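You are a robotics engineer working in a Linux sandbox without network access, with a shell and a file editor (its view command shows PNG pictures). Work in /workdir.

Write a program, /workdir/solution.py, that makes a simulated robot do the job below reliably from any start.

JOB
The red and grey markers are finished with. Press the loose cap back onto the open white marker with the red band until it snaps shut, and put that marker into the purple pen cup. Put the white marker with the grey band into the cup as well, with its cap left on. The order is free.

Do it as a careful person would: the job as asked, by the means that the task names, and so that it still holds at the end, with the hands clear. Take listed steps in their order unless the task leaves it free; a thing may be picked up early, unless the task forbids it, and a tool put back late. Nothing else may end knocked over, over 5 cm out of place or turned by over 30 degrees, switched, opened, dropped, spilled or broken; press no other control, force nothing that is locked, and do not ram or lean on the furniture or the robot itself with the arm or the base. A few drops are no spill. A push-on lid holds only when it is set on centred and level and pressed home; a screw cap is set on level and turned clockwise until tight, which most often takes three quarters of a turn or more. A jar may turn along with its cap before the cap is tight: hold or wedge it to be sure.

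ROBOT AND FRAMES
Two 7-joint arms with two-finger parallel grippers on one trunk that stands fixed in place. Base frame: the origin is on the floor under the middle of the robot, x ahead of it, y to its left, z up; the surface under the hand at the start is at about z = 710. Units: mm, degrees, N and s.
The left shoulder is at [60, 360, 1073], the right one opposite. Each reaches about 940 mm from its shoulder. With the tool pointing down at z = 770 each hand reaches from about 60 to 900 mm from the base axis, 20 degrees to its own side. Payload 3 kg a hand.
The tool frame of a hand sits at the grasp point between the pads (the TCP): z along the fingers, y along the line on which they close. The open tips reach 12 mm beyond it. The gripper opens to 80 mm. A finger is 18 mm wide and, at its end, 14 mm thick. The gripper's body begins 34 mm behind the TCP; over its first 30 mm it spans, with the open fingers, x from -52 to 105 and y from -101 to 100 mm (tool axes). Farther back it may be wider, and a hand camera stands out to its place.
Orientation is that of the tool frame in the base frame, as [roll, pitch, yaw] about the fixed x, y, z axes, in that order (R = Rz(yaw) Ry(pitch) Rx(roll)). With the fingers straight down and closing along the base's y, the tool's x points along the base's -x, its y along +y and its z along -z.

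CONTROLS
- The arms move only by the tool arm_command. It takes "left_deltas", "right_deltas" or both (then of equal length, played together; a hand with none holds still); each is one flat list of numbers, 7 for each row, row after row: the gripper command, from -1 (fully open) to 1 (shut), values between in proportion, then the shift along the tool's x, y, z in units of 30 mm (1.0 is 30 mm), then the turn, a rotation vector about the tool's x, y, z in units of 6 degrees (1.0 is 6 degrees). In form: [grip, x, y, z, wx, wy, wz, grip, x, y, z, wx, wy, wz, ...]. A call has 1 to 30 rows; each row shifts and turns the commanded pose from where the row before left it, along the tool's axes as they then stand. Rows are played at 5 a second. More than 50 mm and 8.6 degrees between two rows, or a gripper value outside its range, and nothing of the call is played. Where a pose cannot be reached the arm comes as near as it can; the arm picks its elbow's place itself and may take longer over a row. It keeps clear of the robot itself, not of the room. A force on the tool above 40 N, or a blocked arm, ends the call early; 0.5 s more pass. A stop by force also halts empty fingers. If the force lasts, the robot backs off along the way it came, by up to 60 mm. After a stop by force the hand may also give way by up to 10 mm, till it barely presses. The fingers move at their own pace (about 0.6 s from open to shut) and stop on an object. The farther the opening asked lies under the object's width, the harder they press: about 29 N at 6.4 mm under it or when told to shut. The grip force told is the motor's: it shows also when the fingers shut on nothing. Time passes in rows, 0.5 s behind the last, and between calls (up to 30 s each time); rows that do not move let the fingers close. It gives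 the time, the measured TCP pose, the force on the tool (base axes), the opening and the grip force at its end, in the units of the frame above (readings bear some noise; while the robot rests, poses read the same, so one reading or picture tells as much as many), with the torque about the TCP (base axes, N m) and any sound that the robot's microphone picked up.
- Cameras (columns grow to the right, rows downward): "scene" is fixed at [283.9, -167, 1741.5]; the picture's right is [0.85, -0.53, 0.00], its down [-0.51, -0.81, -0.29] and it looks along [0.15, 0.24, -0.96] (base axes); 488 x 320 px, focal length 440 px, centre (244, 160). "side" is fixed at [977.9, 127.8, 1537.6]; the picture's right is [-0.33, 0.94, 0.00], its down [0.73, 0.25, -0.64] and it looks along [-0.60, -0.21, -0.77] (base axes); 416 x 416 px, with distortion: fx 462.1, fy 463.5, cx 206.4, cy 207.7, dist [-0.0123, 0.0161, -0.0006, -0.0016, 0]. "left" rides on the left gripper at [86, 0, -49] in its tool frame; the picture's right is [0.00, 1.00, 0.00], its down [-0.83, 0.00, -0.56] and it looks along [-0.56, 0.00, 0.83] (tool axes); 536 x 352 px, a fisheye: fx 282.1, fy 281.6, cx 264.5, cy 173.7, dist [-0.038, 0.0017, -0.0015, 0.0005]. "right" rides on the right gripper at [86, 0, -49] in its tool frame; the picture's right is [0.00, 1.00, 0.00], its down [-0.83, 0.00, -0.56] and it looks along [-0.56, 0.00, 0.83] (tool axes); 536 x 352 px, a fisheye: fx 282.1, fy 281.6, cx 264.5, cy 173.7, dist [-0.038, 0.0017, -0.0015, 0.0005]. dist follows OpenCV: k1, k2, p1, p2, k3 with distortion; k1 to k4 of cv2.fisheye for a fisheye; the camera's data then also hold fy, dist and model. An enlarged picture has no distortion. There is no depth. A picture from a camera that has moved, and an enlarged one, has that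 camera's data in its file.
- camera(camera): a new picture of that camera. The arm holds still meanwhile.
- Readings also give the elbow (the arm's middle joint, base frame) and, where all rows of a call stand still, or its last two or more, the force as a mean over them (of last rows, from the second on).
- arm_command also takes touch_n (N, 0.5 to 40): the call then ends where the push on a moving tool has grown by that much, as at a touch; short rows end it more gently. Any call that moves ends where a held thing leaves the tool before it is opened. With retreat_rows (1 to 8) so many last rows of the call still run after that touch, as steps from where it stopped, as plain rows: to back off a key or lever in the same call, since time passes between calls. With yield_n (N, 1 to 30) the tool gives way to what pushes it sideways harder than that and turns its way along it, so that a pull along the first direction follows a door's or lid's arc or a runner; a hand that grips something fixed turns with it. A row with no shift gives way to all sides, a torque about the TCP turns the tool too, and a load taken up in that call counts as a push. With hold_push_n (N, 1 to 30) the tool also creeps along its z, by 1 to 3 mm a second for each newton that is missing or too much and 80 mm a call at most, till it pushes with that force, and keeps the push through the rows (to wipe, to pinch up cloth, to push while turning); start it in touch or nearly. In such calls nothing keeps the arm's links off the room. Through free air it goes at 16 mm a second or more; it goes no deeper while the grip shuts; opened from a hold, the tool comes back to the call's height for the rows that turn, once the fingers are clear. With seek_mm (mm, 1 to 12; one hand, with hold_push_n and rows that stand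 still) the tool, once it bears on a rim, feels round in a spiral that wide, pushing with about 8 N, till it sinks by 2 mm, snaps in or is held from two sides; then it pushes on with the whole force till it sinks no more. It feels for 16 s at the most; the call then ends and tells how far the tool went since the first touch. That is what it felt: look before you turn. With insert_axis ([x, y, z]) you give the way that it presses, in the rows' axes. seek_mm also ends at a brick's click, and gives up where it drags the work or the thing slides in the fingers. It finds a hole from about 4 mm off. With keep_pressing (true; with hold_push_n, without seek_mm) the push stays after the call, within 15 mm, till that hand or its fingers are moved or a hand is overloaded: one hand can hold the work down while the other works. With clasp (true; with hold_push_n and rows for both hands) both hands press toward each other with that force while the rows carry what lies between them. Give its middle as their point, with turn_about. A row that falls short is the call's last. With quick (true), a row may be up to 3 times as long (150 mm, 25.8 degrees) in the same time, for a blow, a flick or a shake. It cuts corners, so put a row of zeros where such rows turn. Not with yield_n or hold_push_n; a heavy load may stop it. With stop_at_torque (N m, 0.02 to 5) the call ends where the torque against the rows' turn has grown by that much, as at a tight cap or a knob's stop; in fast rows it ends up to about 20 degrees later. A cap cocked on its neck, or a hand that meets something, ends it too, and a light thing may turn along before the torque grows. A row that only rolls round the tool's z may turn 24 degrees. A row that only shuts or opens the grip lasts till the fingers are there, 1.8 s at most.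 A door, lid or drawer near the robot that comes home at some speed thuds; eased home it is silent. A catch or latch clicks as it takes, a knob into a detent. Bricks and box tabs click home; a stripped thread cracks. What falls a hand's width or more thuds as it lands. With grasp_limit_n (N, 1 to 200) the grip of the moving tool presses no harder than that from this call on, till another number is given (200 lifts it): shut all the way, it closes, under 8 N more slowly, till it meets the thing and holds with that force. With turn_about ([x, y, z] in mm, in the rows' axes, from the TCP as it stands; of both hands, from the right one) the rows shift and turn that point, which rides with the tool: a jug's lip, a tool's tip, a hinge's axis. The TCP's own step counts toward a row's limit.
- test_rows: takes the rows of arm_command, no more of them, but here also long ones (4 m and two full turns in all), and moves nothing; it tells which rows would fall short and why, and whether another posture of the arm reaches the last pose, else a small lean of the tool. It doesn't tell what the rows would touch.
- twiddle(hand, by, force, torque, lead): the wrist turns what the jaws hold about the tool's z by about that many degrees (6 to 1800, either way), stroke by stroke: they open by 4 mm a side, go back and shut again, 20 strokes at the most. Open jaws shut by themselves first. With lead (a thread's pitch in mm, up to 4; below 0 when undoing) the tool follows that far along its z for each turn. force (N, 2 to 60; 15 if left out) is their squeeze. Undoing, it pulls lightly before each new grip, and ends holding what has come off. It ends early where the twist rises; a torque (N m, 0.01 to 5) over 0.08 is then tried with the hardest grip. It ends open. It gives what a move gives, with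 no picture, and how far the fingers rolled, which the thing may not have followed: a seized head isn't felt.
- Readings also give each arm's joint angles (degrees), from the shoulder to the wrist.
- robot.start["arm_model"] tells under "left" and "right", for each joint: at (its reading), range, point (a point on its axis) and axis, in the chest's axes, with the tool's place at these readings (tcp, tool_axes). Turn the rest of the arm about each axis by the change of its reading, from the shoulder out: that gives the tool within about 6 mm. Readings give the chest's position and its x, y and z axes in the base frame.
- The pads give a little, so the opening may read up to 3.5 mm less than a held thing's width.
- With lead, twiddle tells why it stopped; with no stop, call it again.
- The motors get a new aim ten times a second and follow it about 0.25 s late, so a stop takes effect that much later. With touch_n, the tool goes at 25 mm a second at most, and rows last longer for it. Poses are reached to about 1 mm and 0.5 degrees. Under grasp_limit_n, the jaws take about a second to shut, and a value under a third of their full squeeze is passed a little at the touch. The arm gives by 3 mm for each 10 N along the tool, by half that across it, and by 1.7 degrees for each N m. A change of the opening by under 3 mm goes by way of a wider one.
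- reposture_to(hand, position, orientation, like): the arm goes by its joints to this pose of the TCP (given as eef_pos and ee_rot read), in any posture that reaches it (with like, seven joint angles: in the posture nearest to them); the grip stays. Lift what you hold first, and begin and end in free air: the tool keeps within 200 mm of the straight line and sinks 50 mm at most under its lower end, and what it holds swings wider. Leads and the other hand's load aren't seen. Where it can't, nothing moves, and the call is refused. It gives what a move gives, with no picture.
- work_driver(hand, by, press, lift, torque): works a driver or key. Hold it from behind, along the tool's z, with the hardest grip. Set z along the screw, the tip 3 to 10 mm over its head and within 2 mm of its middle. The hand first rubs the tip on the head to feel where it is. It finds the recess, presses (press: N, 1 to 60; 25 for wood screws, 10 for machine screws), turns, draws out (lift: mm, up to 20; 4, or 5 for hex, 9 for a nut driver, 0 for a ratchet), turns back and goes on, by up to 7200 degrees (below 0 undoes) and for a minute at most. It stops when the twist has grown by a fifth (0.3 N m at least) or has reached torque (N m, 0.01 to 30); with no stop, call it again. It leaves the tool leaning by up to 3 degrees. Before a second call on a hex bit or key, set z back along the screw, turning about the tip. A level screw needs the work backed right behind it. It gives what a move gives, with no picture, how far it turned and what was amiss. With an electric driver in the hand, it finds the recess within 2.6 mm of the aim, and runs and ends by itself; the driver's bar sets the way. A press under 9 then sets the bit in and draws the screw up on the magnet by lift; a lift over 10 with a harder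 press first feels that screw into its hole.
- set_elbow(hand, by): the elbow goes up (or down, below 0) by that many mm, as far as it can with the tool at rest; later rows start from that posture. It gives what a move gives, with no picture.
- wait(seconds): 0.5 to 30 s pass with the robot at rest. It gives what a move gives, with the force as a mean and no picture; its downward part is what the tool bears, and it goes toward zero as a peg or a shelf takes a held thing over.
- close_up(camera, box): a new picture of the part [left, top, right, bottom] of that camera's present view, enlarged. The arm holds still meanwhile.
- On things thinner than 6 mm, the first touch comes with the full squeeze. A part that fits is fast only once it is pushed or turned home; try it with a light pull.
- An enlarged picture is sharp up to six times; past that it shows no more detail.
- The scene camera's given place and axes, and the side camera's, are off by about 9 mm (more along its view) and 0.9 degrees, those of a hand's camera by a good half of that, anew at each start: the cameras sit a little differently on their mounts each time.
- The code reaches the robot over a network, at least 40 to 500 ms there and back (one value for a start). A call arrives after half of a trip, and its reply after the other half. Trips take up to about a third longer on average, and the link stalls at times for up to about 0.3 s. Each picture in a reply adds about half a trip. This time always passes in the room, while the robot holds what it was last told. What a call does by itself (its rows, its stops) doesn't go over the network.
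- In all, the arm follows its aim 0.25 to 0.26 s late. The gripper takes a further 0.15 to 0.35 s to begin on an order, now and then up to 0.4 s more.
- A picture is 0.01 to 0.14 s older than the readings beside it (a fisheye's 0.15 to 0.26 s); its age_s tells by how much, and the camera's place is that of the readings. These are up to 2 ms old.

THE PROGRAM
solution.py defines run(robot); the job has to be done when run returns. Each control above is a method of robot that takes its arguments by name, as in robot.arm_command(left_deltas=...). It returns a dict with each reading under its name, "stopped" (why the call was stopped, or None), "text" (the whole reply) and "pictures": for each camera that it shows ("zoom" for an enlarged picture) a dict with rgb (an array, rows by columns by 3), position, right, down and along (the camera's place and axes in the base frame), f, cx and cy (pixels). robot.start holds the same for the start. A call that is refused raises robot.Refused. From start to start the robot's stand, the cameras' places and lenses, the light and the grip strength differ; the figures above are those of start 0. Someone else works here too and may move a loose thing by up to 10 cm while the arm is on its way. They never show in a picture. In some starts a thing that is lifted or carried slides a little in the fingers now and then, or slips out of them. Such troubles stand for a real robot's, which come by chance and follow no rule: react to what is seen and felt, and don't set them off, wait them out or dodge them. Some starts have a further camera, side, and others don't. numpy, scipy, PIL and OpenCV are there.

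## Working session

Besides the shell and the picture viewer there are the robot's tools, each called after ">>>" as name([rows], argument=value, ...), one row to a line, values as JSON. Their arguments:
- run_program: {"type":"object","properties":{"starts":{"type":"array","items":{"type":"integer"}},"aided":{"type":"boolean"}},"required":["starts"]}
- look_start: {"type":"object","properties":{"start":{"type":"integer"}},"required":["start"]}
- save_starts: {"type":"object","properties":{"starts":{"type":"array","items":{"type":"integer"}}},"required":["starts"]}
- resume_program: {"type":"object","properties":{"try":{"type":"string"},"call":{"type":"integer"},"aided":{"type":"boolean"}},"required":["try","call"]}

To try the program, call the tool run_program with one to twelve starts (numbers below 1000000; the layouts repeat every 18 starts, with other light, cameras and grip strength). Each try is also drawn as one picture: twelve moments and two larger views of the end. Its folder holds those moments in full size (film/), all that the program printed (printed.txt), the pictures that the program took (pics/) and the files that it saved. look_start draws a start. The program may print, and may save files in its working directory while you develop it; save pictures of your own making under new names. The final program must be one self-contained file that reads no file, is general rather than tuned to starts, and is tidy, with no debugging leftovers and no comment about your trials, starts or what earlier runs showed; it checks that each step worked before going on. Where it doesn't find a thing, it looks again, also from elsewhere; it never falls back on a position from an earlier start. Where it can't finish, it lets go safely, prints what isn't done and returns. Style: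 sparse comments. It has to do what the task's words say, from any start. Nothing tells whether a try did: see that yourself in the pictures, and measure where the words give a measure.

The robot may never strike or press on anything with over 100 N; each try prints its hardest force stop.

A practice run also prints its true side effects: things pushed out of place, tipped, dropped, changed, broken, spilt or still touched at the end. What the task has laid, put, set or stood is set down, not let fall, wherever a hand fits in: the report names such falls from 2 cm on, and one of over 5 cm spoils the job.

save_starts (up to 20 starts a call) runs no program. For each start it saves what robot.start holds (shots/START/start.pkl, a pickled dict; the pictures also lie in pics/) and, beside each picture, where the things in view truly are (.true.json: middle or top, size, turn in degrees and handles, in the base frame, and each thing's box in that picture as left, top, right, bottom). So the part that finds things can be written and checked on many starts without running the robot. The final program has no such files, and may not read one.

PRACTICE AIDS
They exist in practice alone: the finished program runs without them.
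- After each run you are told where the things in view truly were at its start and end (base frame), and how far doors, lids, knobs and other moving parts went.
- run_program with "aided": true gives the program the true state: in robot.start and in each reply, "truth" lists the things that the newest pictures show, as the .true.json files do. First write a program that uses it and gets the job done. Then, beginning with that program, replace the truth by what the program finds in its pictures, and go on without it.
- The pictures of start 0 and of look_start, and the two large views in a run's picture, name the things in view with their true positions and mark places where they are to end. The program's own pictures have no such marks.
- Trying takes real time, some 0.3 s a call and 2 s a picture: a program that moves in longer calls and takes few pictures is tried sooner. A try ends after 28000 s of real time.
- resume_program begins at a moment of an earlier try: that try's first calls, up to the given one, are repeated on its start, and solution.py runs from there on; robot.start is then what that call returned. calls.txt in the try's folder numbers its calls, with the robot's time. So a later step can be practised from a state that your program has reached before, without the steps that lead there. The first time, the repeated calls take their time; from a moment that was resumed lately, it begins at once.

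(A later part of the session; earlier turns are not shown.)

View /workdir/v/scene0.png

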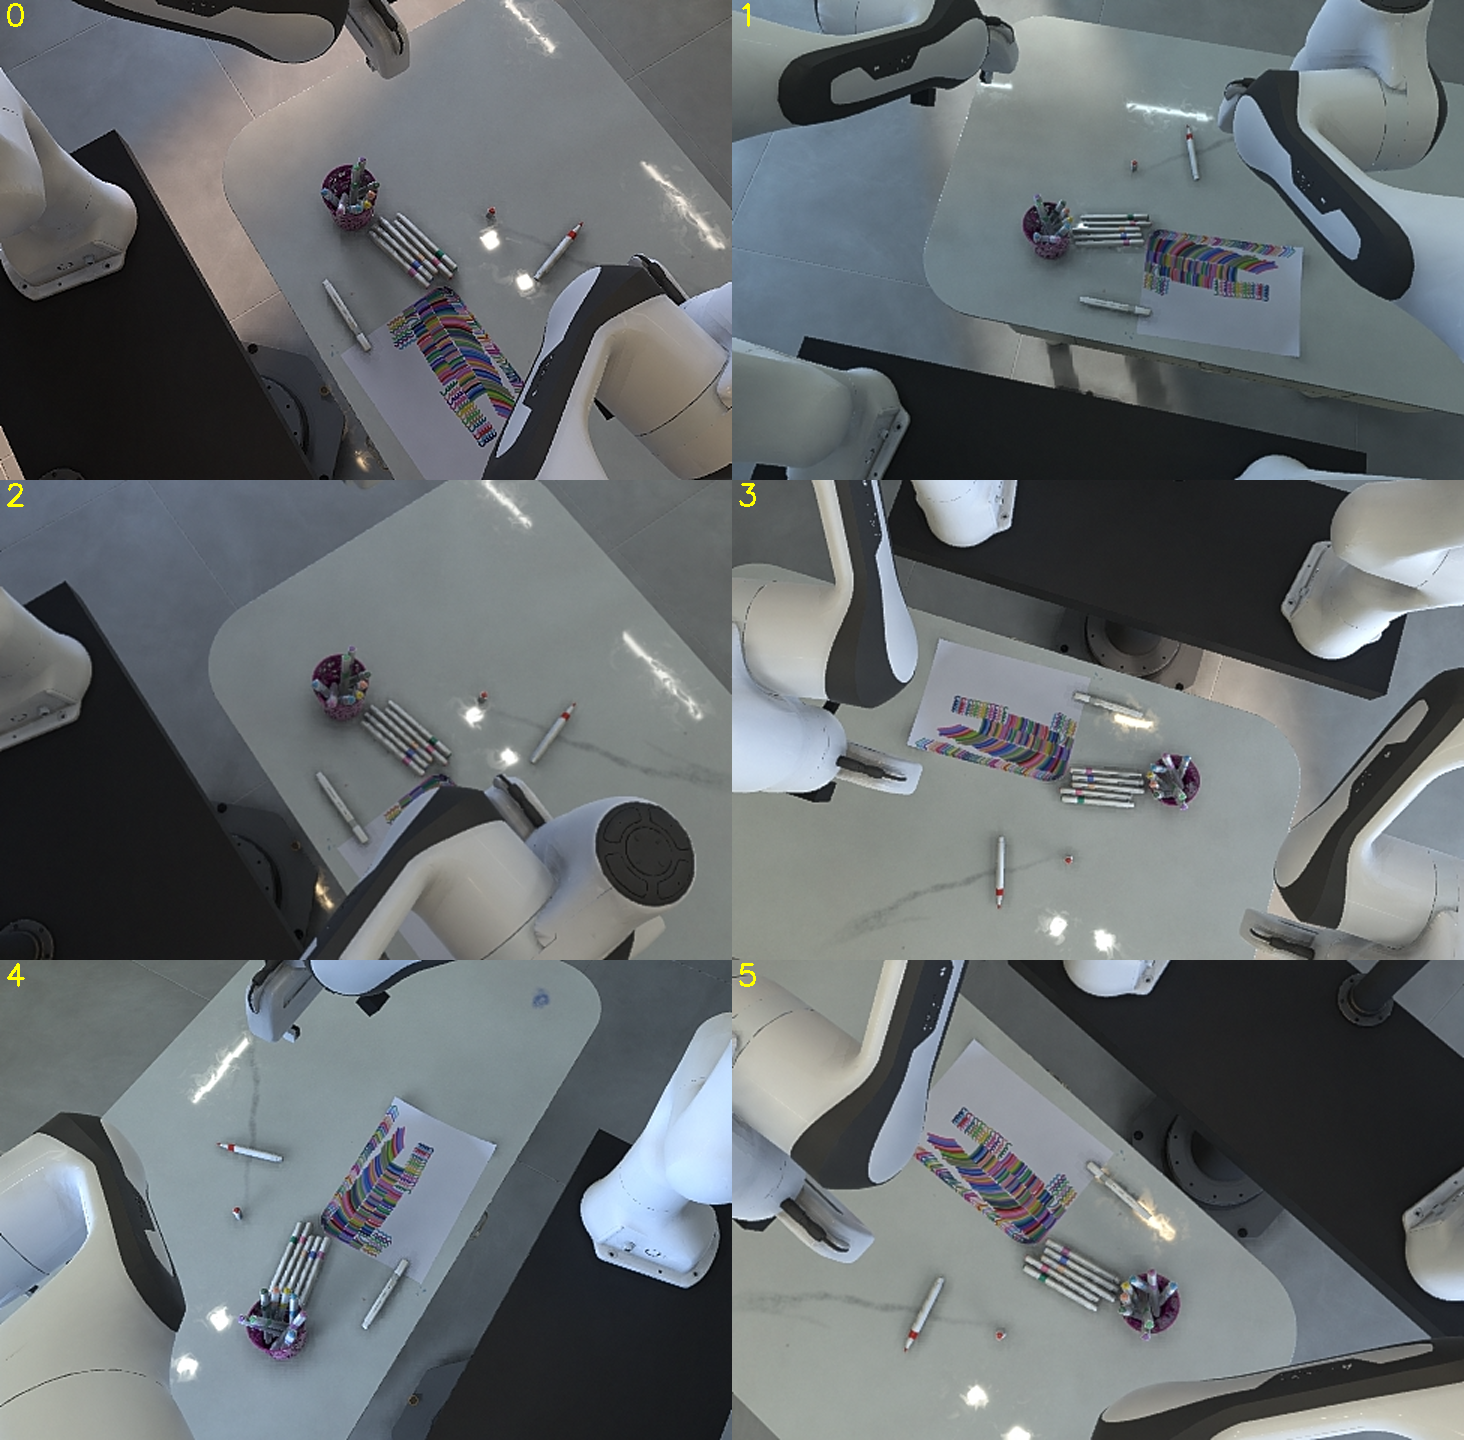

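```bash
cd /workdir; cat > dev/base.py <<'E'
import numpy as np
import cv2
from scipy.spatial.transform import Rotation as Rot

def unit(v):
    v = np.asarray(v, float)
    return v / np.linalg.norm(v)

def down(yaw, pitch=0.0):
    """Tool pointing down; its -x along the given heading; pitch leans fingers toward the heading"""
    return (Rot.from_euler('z', yaw, degrees=True) * Rot.from_euler('y', 180 - pitch, degrees=True)).as_matrix()

class Bot:
    def __init__(self, robot):
        self.r = robot
        self.s = dict(robot.start)
        self.grip = {'left': -1.0, 'right': -1.0}
    def upd(self, rep):
        self.s.update(rep)
        return rep
    def pose(self, h):
        return np.array(self.s[h + '_eef_pos'], float), Rot.from_euler('xyz', self.s[h + '_ee_rot'], degrees=True).as_matrix()
    def rows(self, h, p1, R1, step=40.0, turn=8.0, frm=None, n=None):
        p0, R0 = frm if frm is not None else self.pose(h)
        rv = Rot.from_matrix(R0.T @ R1).as_rotvec()
        if n is None:
            n = max(1, int(np.ceil(max(np.linalg.norm(p1 - p0) / step, np.degrees(np.linalg.norm(rv)) / turn))))
        out = []
        for i in range(n):
            R = R0 @ Rot.from_rotvec(rv * i / n).as_matrix()
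            out.append([self.grip[h], *(R.T @ (p1 - p0) / n / 30), *(np.degrees(rv) / n / 6)])
        return out
    def play(self, h, rows, **kw):
        for i in range(0, len(rows), 30):
            rep = self.upd(self.r.arm_command(**{h + '_deltas': [float(x) for r in rows[i:i + 30] for x in r]}, **kw))
            if rep['stopped']:
                break
        return rep
    def move(self, h, p, R=None, step=40.0, turn=8.0, **kw):
        if R is None: R = self.pose(h)[1]
        rep = self.play(h, self.rows(h, np.asarray(p, float), R, step, turn), **kw)
        q, Q = self.pose(h)
        print('move', h, np.round(p, 1), 'err', np.round(q - p, 1), round(np.degrees(Rot.from_matrix(Q.T @ R).magnitude()), 2), rep['stopped'], self.s[h + '_joint angles'], 't', self.s['time'], list(rep.get('pictures', {})))
        return rep
    def setgrip(self, h, width, **kw):
        self.grip[h] = float(np.clip(1 - width / 40, -1, 1))
        return self.play(h, [[self.grip[h], 0, 0, 0, 0, 0, 0]], **kw)
E
cat > dev/p1.py <<'E'
import pickle
def run(robot):
    b = Bot(robot)
    shots = []
    def snap(c):
        p = robot.camera(camera=c)['pictures'][c]; shots.append(p); return p
    def zoom(c, box):
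        rep = robot.close_up(camera=c, box=box); p = rep['pictures']['zoom']; shots.append(p)
        print({k: (v if k != 'rgb' else v.shape) for k, v in p.items()}); return p
    zoom('scene', [300, 120, 400, 200])
    zoom('side', [130, 290, 250, 390])
    rep = b.move('left', [560, 420, 1030], down(0))
    print(rep['text'])
    b.move('right', [590, 40, 790], down(0))
    snap('right')
    zoom('right', [200, 130, 340, 270])
    b.move('right', [681, -81, 780], down(-37))
    snap('right')
    zoom('right', [180, 100, 360, 340])
    b.move('right', [500, -81, 950], down(0))
    b.move('right', [330, 16, 950], down(0))
    snap('right')
    b.move('right', [470, 161, 920], down(0))
    snap('right')
    zoom('right', [160, 50, 370, 260])
    b.move('right', [380, 16, 920], down(0))
    b.move('right', [340, 0, 800], down(0))
    snap('right')
    zoom('right', [140, 120, 400, 260])
    pickle.dump(shots, open('shots.pkl', 'wb'))
E
cat dev/base.py dev/p1.py > solution.py
```

```text
(no output)
```

>>> run_program(starts=[0], aided=true)

```text
start 0: the program ran to its end; ended at 21 s after 19 calls; force stops 0; side effects: none; picture: runs/002_start0/film.png
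truly, at the start (base frame, mm): red marker middle [681.0, -81.0, 716.0], turned -127.0 degrees; pen cup middle [432.0, 161.0, 759.0], turned -90.0 degrees; grey marker middle [330.0, 16.0, 716.0], turned -92.0 degrees; lilac marker cap middle [465.0, 181.0, 820.0], turned -154.0 degrees; mint green marker cap middle [451.0, 173.0, 823.0], turned -139.0 degrees; pine green marker cap middle [463.0, 140.0, 826.0], turned 106.0 degrees; salmon marker cap middle [451.0, 130.0, 829.0], turned 79.0 degrees; light blue marker cap middle [397.0, 167.0, 831.0], turned 27.0 degrees; yellow marker cap middle [438.0, 122.0, 825.0], turned 84.0 degrees; turquoise marker cap middle [423.0, 124.0, 825.0], turned 101.0 degrees; orchid pink marker cap middle [403.0, 137.0, 819.0], turned 62.0 degrees; pine green marker middle [456.0, 159.0, 775.0], turned 106.0 degrees; lilac marker middle [443.0, 168.0, 772.0], turned -154.0 degrees; salmon marker middle [455.0, 144.0, 777.0], turned 79.0 degrees; light blue marker middle [407.0, 173.0, 777.0], turned 27.0 degrees; mint green marker middle [435.0, 157.0, 774.0], turned -139.0 degrees
truly, at the end (base frame, mm): red marker middle [681.0, -81.0, 716.0], turned -127.0 degrees; pen cup middle [432.0, 161.0, 759.0], turned -90.0 degrees; grey marker middle [330.0, 16.0, 716.0], turned -92.0 degrees; grey marker cap middle [331.0, -39.0, 716.0], turned -92.0 degrees; mauve marker middle [450.0, 49.0, 716.0], turned 166.0 degrees; turquoise marker cap middle [423.0, 124.0, 825.0], turned 101.0 degrees; mauve marker cap middle [463.0, -5.0, 716.0], turned 148.0 degrees; orchid pink marker cap middle [403.0, 137.0, 819.0], turned 62.0 degrees; yellow marker cap middle [438.0, 122.0, 825.0], turned 84.0 degrees; cornflower blue marker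 cap middle [474.0, 2.0, 716.0], turned 31.0 degrees; cornflower blue marker middle [462.0, 56.0, 716.0], turned 23.0 degrees; turquoise marker middle [417.0, 144.0, 775.0], turned 101.0 degrees; peach marker cap middle [486.0, 8.0, 716.0], turned 103.0 degrees; salmon marker cap middle [451.0, 130.0, 829.0], turned 79.0 degrees; peach marker middle [475.0, 61.0, 716.0], turned 101.0 degrees; light blue marker cap middle [397.0, 167.0, 831.0], turned 27.0 degrees
.3]
left_ee_rot: [-179.9, -0.1, -180.0]
left_force: [0.7, -0.4, 0.4]
left_ft_torque: [0.05, -0.01, 0.0]
left_width: 80.1
left_gripper_force: 0.0
left_joint angles: [-2.2, -4.6, -4.8, 130.4, -0.3, 54.2, -6.8]
left_elbow: [117.2, 367.5, 1396.4]
right_eef_pos: [581.4, -261.3, 1022.3]
right_ee_rot: [180.0, 0.0, 180.0]
right_force: [0.2, -0.8, 0.0]
right_ft_torque: [0.01, -0.05, -0.02]
right_width: 80.1
right_gripper_force: 0.1
right_joint angles: [6.2, 0.2, 4.6, 125.8, 0.0, 53.9, 10.8]
right_elbow: [144.3, -346.3, 1389.8]
left joints allow a turn about the tool's z of: [200.0, -120.0]
chest position: [-0.2, -0.3, 1073.0]
chest axes: [[1.0, 0.0, 0.0001], [0.0, 1.0, 0.0002], [-0.0001, -0.0002, 1.0]]
move right [590  40 790] err [-1.6 -0.3  1.4] 0.17 None [28.9, 42.8, 8.8, 99.5, -9.8, 38.6, 43.2] t 5.5 []
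{'position': array([502.3,  40.1, 840.7]), 'right': array([ 6.e-04,  1.e+00, -8.e-04]), 'down': array([ 8.267e-01, -1.000e-04,  5.627e-01]), 'along': array([ 0.5627, -0.0009, -0.8267]), 'f': 1007.0, 'cx': 245.6, 'cy': 163.5, 'age_s': 0.2, 'rgb': (536, 536, 3)}
move right [681 -81 780] err [-0.9  2.2  0.2] 0.4 None [23.6, 46.4, 0.8, 94.1, -0.5, 39.7, 61.6] t 8.2 []
{'position': array([611.8, -26.5, 829.9]), 'right': array([ 5.996e-01,  8.003e-01, -7.000e-04]), 'down': array([ 0.6633, -0.4965,  0.56  ]), 'along': array([ 0.4478, -0.3362, -0.8285]), 'f': 535.0, 'cx': 253.9, 'cy': 150.1, 'age_s': 0.192, 'rgb': (536, 536, 3)}
move right [500 -81 950] err [-0.3 -0.7  0.1] 0.62 None [22.3, 4.8, 10.1, 132.3, -1.9, 42.5, 33.7] t 11.3 []
move right [330  16 950] err [-0.8  1.8  0. ] 0.17 None [33.1, -3.9, 21.6, 142.8, 1.9, 40.9, 53.0] t 13.1 []
move right [470 161 920] err [ 2.9 -5.3 -3. ] 0.41 None [35.9, 30.6, 17.5, 100.4, -11.2, 51.1, 58.0] t 15.7 []
{'position': array([387.2, 155.8, 966.6]), 'right': array([-0.0032,  1.    , -0.0013]), 'down': array([0.8273, 0.0034, 0.5617]), 'along': array([ 5.617e-01,  8.000e-04, -8.273e-01]), 'f': 628.4, 'cx': 266.3, 'cy': 320.3, 'age_s': 0.208, 'rgb': (536, 536, 3)}
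move right [380  16 920] err [ 0.1  1.8 -2.5] 0.66 None [29.5, 5.0, 20.1, 138.4, -2.7, 36.4, 51.9] t 18.4 []
move right [340   0 800] err [-2.1  1.1  0. ] 0.41 None [34.7, 18.5, 15.0, 144.5, -15.0, 18.5, 63.6] t 20.0 []
{'position': array([251.9,   1.4, 849.9]), 'right': array([ 0.0045,  1.    , -0.0044]), 'down': array([ 0.8288, -0.0012,  0.5596]), 'along': array([ 0.5596, -0.0061, -0.8288]), 'f': 513.1, 'cx': 254.3, 'cy': 232.6, 'age_s': 0.181, 'rgb': (536, 536, 3)}
```

```bash
cd /workdir; ls -R runs/002_start0; cat runs/002_start0/printed.txt | head -20; cat runs/002_start0/calls.txt | cut -c1-200; cat > dev/mont.py <<'E'
import sys, cv2, numpy as np
def mont(files, out, cols=3, w=None):
    ims=[cv2.imread(f) if isinstance(f,str) else f for f in files]
    if w: ims=[cv2.resize(i,(w,int(i.shape[0]*w/i.shape[1])),interpolation=cv2.INTER_AREA if w<i.shape[1] else cv2.INTER_CUBIC) for i in ims]
    for f,i in zip(files,ims):
        if isinstance(f,str): cv2.putText(i,f.split('/')[-1],(3,14),0,0.45,(0,255,255),1)
    W=max(i.shape[1] for i in ims)
    rows=[]
    for k in range(0,len(ims),cols):
        g=ims[k:k+cols]; H=max(i.shape[0] for i in g)
        r=np.zeros((H,W*cols,3),np.uint8)
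        for j,i in enumerate(g): r[:i.shape[0],j*W:j*W+i.shape[1]]=i
        rows.append(r)
    cv2.imwrite(out,np.vstack(rows))
if __name__=='__main__':
    mont(sys.argv[4:],sys.argv[1],int(sys.argv[2]),int(sys.argv[3]))
E
python3 dev/mont.py v/m.png 3 0 runs/002_start0/pics/*.png
```

```text
runs/002_start0:
calls.txt
film
film.png
pics
printed.txt
shots.pkl
solution.py

runs/002_start0/film:
00_0s.png
01_0s.png
02_6s.png
03_6s.png
04_6s.png
05_11s.png
06_11s.png
07_19s.png
08_19s.png
09_19s.png
10_21s.png
11_21s.png

runs/002_start0/pics:
000_left.json
000_left.png
000_right.json
000_right.png
000_scene.json
000_scene.png
000_side.json
000_side.png
001_zoom.json
001_zoom.png
002_zoom.json
002_zoom.png
006_right.json
006_right.png
007_zoom.json
007_zoom.png
009_right.json
009_right.png
010_zoom.json
010_zoom.png
014_right.json
014_right.png
016_right.json
016_right.png
017_zoom.json
017_zoom.png
021_right.json
021_right.png
022_zoom.json
022_zoom.png
{'position': array([ 283.9, -167. , 1741.5]), 'right': array([ 0.8455, -0.5339,  0.    ]), 'down': array([-0.5116, -0.8103, -0.2859]), 'along': array([ 0.1526,  0.2417, -0.9583]), 'f': 1758.4, 'cx': -180.0, 'cy': 160.0, 'age_s': 0.08, 'rgb': (320, 488, 3)}
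{'position': array([ 977.9,  127.8, 1537.6]), 'right': array([-0.3293,  0.9442,  0.    ]), 'down': array([ 0.7286,  0.2541, -0.6361]), 'along': array([-0.6006, -0.2095, -0.7716]), 'f': 1599.0, 'cx': 264.3, 'cy': -249.4, 'age_s': 0.108, 'rgb': (416, 416, 3)}
move left [ 560  420 1030] err [ 0.3  1.  -0.7] 0.14 None [-2.2, -4.6, -4.8, 130.4, -0.3, 54.2, -6.8] t 2.7 []
time: 2.7
left_eef_pos: [560.3, 421.0, 1029.3]
left_ee_rot: [-179.9, -0.1, -180.0]
left_force: [0.7, -0.4, 0.4]
left_ft_torque: [0.05, -0.01, 0.0]
left_width: 80.1
left_gripper_force: 0.0
left_joint angles: [-2.2, -4.6, -4.8, 130.4, -0.3, 54.2, -6.8]
left_elbow: [117.2, 367.5, 1396.4]
right_eef_pos: [581.4, -261.3, 1022.3]
right_ee_rot: [180.0, 0.0, 180.0]
right_force: [0.2, -0.8, 0.0]
right_ft_torque: [0.01, -0.05, -0.02]
right_width: 80.1
right_gripper_force: 0.1
right_joint angles: [6.2, 0.2, 4.6, 125.8, 0.0, 53.9, 10.8]
right_elbow: [144.3, -346.3, 1389.8]
1 0.3 s close_up
2 0.7 s close_up
3 2.7 s arm_command
4 5.5 s arm_command
5 5.8 s camera
6 6.2 s close_up
7 8.2 s arm_command
8 8.5 s camera
9 9.0 s close_up
10 11.3 s arm_command
11 13.1 s arm_command
12 13.5 s camera
13 15.7 s arm_command
14 16.0 s camera
15 16.4 s close_up
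16 18.4 s arm_command
17 20.0 s arm_command
18 20.4 s camera
19 20.8 s close_up
```

View /workdir/v/m.png

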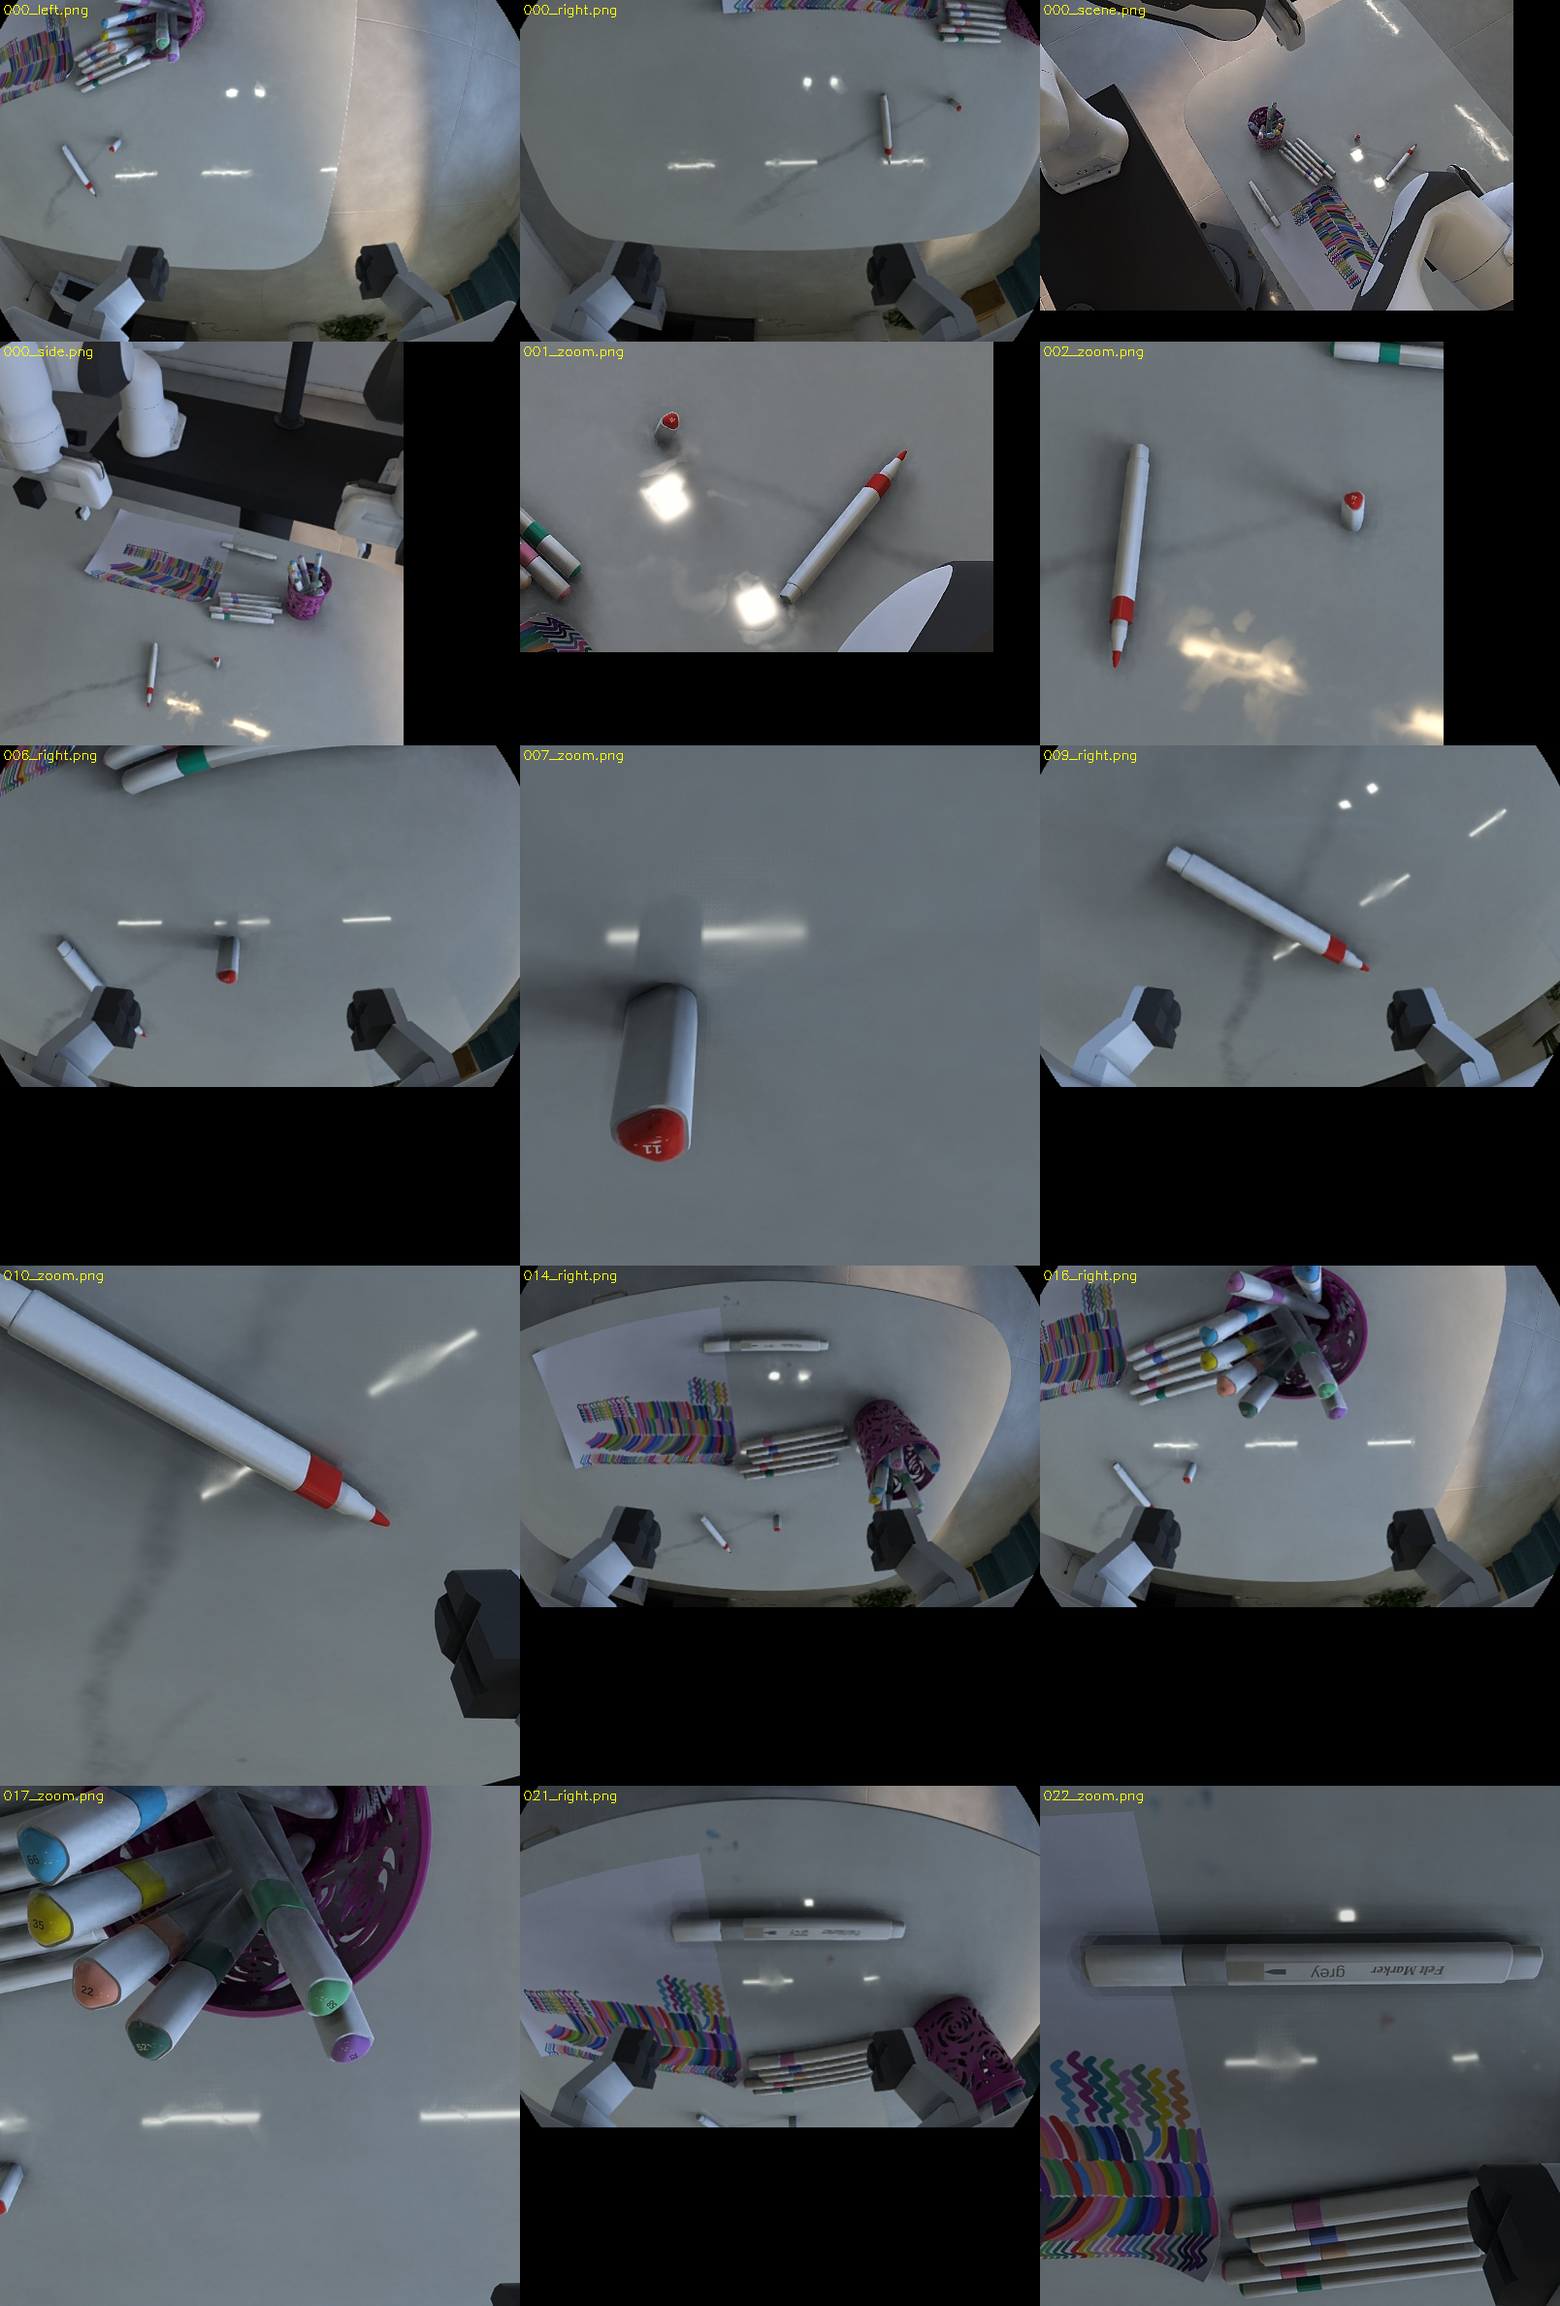

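```bash
cd /workdir; cat > dev/p2.py <<'E'
import pickle
def run(robot):
    b = Bot(robot)
    shots = []
    def keep(h, rep, c, tag):
        b.upd(rep)
        p = dict(rep['pictures'][c]); p['tool'] = b.pose(h); p['tag'] = tag; p['hand'] = h; p['truth'] = rep.get('truth'); shots.append(p)
        print(tag, [(t['name'], t['centre'], t['yaw'], t['tilt']) for t in rep.get('truth', []) if 'red' in t['name']], list(rep)[:4], b.pose(h)[0])
    def snap(h, tag): keep(h, robot.camera(camera=h), h, tag)
    def zoom(h, box, tag): keep(h, robot.close_up(camera=h, box=box), 'zoom', tag)
    def settle(h, p):
        for i in range(2):
            b.upd(robot.wait(seconds=0.5)); print('   wait', np.round(b.pose(h)[0] - p, 1))
    def aim(h, target, dist, yaw, pitch, tag, box=None):
        R = down(yaw, pitch)
        a = R @ unit([-0.5627, 0, 0.8267])
        p = np.array(target) - a * dist - R @ np.array([86, 0, -49.])
        b.move(h, p, R); settle(h, p)
        if box: zoom(h, box, tag)
        else: snap(h, tag)
    b.move('left', [560, 420, 1030], down(0))
    T = [440, -130, 710]
    for yaw, pitch, d in [(0, -10, 250), (70, -10, 250), (-80, -10, 250), (0, -40, 200), (0, 10, 300)]:
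        aim('right', T, d, yaw, pitch, 'cal')
        zoom('right', [264 - 130, 174 - 130, 264 + 130, 174 + 130], 'calz')
    aim('right', [600, 30, 740], 170, 0, -20, 'cap')
    zoom('right', [264 - 45, 174 - 45, 264 + 45, 174 + 45], 'capz')
    b.move('right', [560, -420, 1030], down(0))
    for yaw, pitch, d in [(0, -34, 250), (0, -20, 250), (0, -46, 250), (-80, -20, 250), (80, -20, 250)]:
        aim('left', [432, 161, 760], d, yaw, pitch, 'cup', [264 - 90, 174 - 90, 264 + 90, 174 + 90])
    b.move('left', [560, 100, 950], down(0))
    aim('left', [600, 30, 725], 150, 0, 10, 'cap')
    zoom('left', [264 - 45, 174 - 45, 264 + 45, 174 + 45], 'capz')
    b.setgrip('left', 12)
    snap('left', 'fing')
    zoom('left', [264 - 60, 232, 264 + 60, 352], 'fingz')
    pickle.dump(shots, open('shots.pkl', 'wb'))
E
cat dev/base.py dev/p2.py > solution.py
```

```text
(no output)
```

>>> run_program(starts=[0], aided=true)

```text
start 0: the program ran to its end; ended at 87 s after 61 calls; force stops 0; side effects: none; picture: runs/003_start0/film.png
truly, at the start (base frame, mm): red marker middle [681.0, -81.0, 716.0], turned -127.0 degrees; pen cup middle [432.0, 161.0, 759.0], turned -90.0 degrees; grey marker middle [330.0, 16.0, 716.0], turned -92.0 degrees; lilac marker cap middle [465.0, 181.0, 820.0], turned -154.0 degrees; mint green marker cap middle [451.0, 173.0, 823.0], turned -139.0 degrees; pine green marker cap middle [463.0, 140.0, 826.0], turned 106.0 degrees; salmon marker cap middle [451.0, 130.0, 829.0], turned 79.0 degrees; light blue marker cap middle [397.0, 167.0, 831.0], turned 27.0 degrees; yellow marker cap middle [438.0, 122.0, 825.0], turned 84.0 degrees; turquoise marker cap middle [423.0, 124.0, 825.0], turned 101.0 degrees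; orchid pink marker cap middle [403.0, 137.0, 819.0], turned 62.0 degrees; pine green marker middle [456.0, 159.0, 775.0], turned 106.0 degrees; lilac marker middle [443.0, 168.0, 772.0], turned -154.0 degrees; salmon marker middle [455.0, 144.0, 777.0], turned 79.0 degrees; light blue marker middle [407.0, 173.0, 777.0], turned 27.0 degrees; mint green marker middle [435.0, 157.0, 774.0], turned -139.0 degrees
truly, at the end (base frame, mm): red marker middle [681.0, -81.0, 716.0], turned -127.0 degrees; pen cup middle [432.0, 161.0, 759.0], turned -90.0 degrees; grey marker middle [330.0, 16.0, 716.0], turned -92.0 degrees; red marker cap middle [620.0, 29.0, 725.0], turned -90.0 degrees; emerald green marker cap middle [517.0, -3.0, 716.0], turned 103.0 degrees; emerald green marker middle [505.0, 50.0, 716.0], turned 101.0 degrees; rose pink marker cap middle [503.0, -11.0, 716.0], turned 101.0 degrees; rose pink marker middle [492.0, 43.0, 716.0], turned 103.0 degrees; peach marker cap middle [486.0, 8.0, 716.0], turned 103.0 degrees; cornflower blue marker cap middle [474.0, 2.0, 716.0], turned 31.0 degrees; peach marker middle [475.0, 61.0, 716.0], turned 101.0 degrees; mauve marker cap middle [463.0, -5.0, 716.0], turned 148.0 degrees; cornflower blue marker middle [462.0, 56.0, 716.0], turned 23.0 degrees; mauve marker middle [450.0, 49.0, 716.0], turned 166.0 degrees; pine green marker cap middle [463.0, 140.0, 826.0], turned 106.0 degrees; salmon marker cap middle [451.0, 130.0, 829.0], turned 79.0 degrees

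   wait [-4.3  2.5  0.3]
   wait [-4.3  2.5  0.3]
cup [('red marker', [681.0, -81.0, 716.0], -127.0, 90)] ['stopped', 'text', '2.74 times; it has an f, cx and cy of its own', 'truth'] [470.5 163.5 921.6]
move left [434.6 161.  926.9] err [ 1.6 -1.  -0.9] 0.32 None [13.8, 2.1, 11.2, 137.2, 9.4, 59.6, 19.0] t 52.5 []
   wait [ 1.5 -1.  -0.5]
   wait [ 1.5 -1.  -0.4]
cup [('red marker', [681.0, -81.0, 716.0], -127.0, 90)] ['stopped', 'text', '2.74 times; it has an f, cx and cy of its own', 'truth'] [436.1 160.  926.5]
move left [507.4 161.  908.9] err [ 2.2 -0.3 -1.7] 0.18 None [10.5, 29.5, 8.9, 102.9, 9.9, 91.6, 16.2] t 57.9 []
   wait [ 2.2 -0.2 -1.6]
   wait [ 2.2 -0.2 -1.6]
cup [('red marker', [681.0, -81.0, 716.0], -127.0, 90)] ['stopped', 'text', '2.74 times; it has an f, cx and cy of its own', 'truth'] [509.6 160.8 907.3]
move left [432.4 158.5 926.9] err [-0.8 -0.5  2.2] 0.58 None [15.1, -0.8, 18.5, 140.8, -17.7, 55.6, -34.7] t 64.1 []
   wait [-0.9 -0.3  2.1]
   wait [-0.9 -0.3  2.1]
cup [('red marker', [681.0, -81.0, 716.0], -127.0, 90)] ['stopped', 'text', '2.74 times; it has an f, cx and cy of its own', 'truth'] [431.5 158.2 929. ]
move left [432.4 163.5 926.9] err [ 0.6 -0.   0.4] 0.42 None [10.0, -8.0, 14.2, 152.7, 38.6, 36.1, 72.8] t 72.2 []
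   wait [ 0.7 -0.1  0.3]
   wait [ 0.7 -0.1  0.3]
cup [('red marker', [681.0, -81.0, 716.0], -127.0, 90)] ['stopped', 'text', '2.74 times; it has an f, cx and cy of its own', 'truth'] [433.1 163.4 927.2]
move left [560 100 950] err [-2.8 -2.1 -1.7] 0.1 None [12.1, 11.8, 16.0, 123.3, -4.7, 45.5, 31.0] t 78.3 []
move left [588.5  30.  799.1] err [ 4.3 -0.4  3.8] 0.16 None [25.0, 34.9, 6.4, 114.9, -22.3, 23.1, 50.0] t 80.1 []
   wait [ 4.  -0.5  3.5]
   wait [ 4.  -0.5  3.5]
cap [('red marker', [681.0, -81.0, 716.0], -127.0, 90), ('red marker cap', [620.0, 29.0, 725.0], -90.0, 0)] ['stopped', 'text', 'taken', 'truth'] [592.5  29.5 802.6]
capz [('red marker', [681.0, -81.0, 716.0], -127.0, 90), ('red marker cap', [620.0, 29.0, 725.0], -90.0, 0)] ['stopped', 'text', '5.83 times; it has an f, cx and cy of its own', 'truth'] [592.5  29.5 802.6]
fing [('red marker', [681.0, -81.0, 716.0], -127.0, 90), ('red marker cap', [620.0, 29.0, 725.0], -90.0, 0)] ['stopped', 'text', 'taken', 'truth'] [592.5  29.6 802.6]
fingz [('red marker', [681.0, -81.0, 716.0], -127.0, 90), ('red marker cap', [620.0, 29.0, 725.0], -90.0, 0)] ['stopped', 'text', '3.42 times; it has an f, cx and cy of its own', 'truth'] [592.5  29.6 802.6]
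```

```bash
cd /workdir; cut -c1-170 runs/003_start0/printed.txt | grep -E "move|wait"; ls runs/003_start0/pics/*.png | tail -n +5 > /tmp/l; python3 dev/mont.py v/m.png 4 400 $(head -12 /tmp/l); python3 dev/mont.py v/m2.png 3 0 $(tail -9 /tmp/l)
```

```text
move left [ 560  420 1030] err [ 0.2 -0.1 -0.7] 0.0 None [-2.1, -4.7, -4.7, 130.6, -0.5, 54.1, -6.5] t 2.6 []
move right [ 413.5 -130.   874.8] err [ 0.2 -0.4 -0.8] 0.14 None [16.6, 3.7, 15.0, 146.5, 6.8, 38.5, 26.1] t 4.9 []
   wait [ 0.2 -0.4 -0.9]
   wait [ 0.2 -0.5 -0.9]
move right [ 430.9 -154.9  874.8] err [-1.   0.4  0.9] 0.29 None [14.6, 3.6, 15.7, 146.3, -12.0, 38.8, -29.9] t 11.3 []
   wait [-1.   0.4  0.8]
   wait [-1.   0.4  0.9]
move right [ 435.4 -103.9  874.8] err [ 1.2 -0.7  1.2] 0.5 None [21.0, 4.7, 12.4, 148.0, 20.1, 24.7, 95.7] t 19.4 []
   wait [ 1.4 -0.3  0.7]
   wait [ 1.4 -0.3  0.7]
move right [ 494.5 -130.   816.2] err [-1.4 -1.3 -0.9] 0.36 None [9.0, 35.2, 14.5, 109.3, 6.8, 73.5, 19.4] t 26.1 []
   wait [-1.1 -1.2 -0.9]
   wait [-1.1 -1.2 -0.9]
move right [ 323.9 -130.   891.6] err [ 1.   0.2 -0.1] 0.14 None [17.7, -16.0, 28.3, 169.7, 0.9, 17.4, 44.8] t 31.9 []
   wait [1.  0.3 0. ]
   wait [1.  0.3 0. ]
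move right [622.2  30.  829.3] err [-0.1  2.6 -1.6] 0.3 None [17.6, 54.2, 21.2, 73.1, -6.7, 72.0, 35.7] t 38.2 []
   wait [ 0.3  2.6 -2.4]
   wait [ 0.3  2.6 -2.4]
move right [ 560 -420 1030] err [ 0.  -0.2  3.6] 0.3 None [-15.3, -5.0, 8.3, 130.2, 1.0, 55.0, -7.6] t 45.1 []
move left [474.8 161.  921.3] err [-4.3  2.4  0.3] 0.14 None [11.7, 14.9, 9.6, 121.0, 9.7, 76.4, 16.6] t 48.3 []
   wait [-4.3  2.5  0.3]
   wait [-4.3  2.5  0.3]
move left [434.6 161.  926.9] err [ 1.6 -1.  -0.9] 0.32 None [13.8, 2.1, 11.2, 137.2, 9.4, 59.6, 19.0] t 52.5 []
   wait [ 1.5 -1.  -0.5]
   wait [ 1.5 -1.  -0.4]
move left [507.4 161.  908.9] err [ 2.2 -0.3 -1.7] 0.18 None [10.5, 29.5, 8.9, 102.9, 9.9, 91.6, 16.2] t 57.9 []
   wait [ 2.2 -0.2 -1.6]
   wait [ 2.2 -0.2 -1.6]
move left [432.4 158.5 926.9] err [-0.8 -0.5  2.2] 0.58 None [15.1, -0.8, 18.5, 140.8, -17.7, 55.6, -34.7] t 64.1 []
   wait [-0.9 -0.3  2.1]
   wait [-0.9 -0.3  2.1]
move left [432.4 163.5 926.9] err [ 0.6 -0.   0.4] 0.42 None [10.0, -8.0, 14.2, 152.7, 38.6, 36.1, 72.8] t 72.2 []
   wait [ 0.7 -0.1  0.3]
   wait [ 0.7 -0.1  0.3]
move left [560 100 950] err [-2.8 -2.1 -1.7] 0.1 None [12.1, 11.8, 16.0, 123.3, -4.7, 45.5, 31.0] t 78.3 []
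move left [588.5  30.  799.1] err [ 4.3 -0.4  3.8] 0.16 None [25.0, 34.9, 6.4, 114.9, -22.3, 23.1, 50.0] t 80.1 []
   wait [ 4.  -0.5  3.5]
   wait [ 4.  -0.5  3.5]
```

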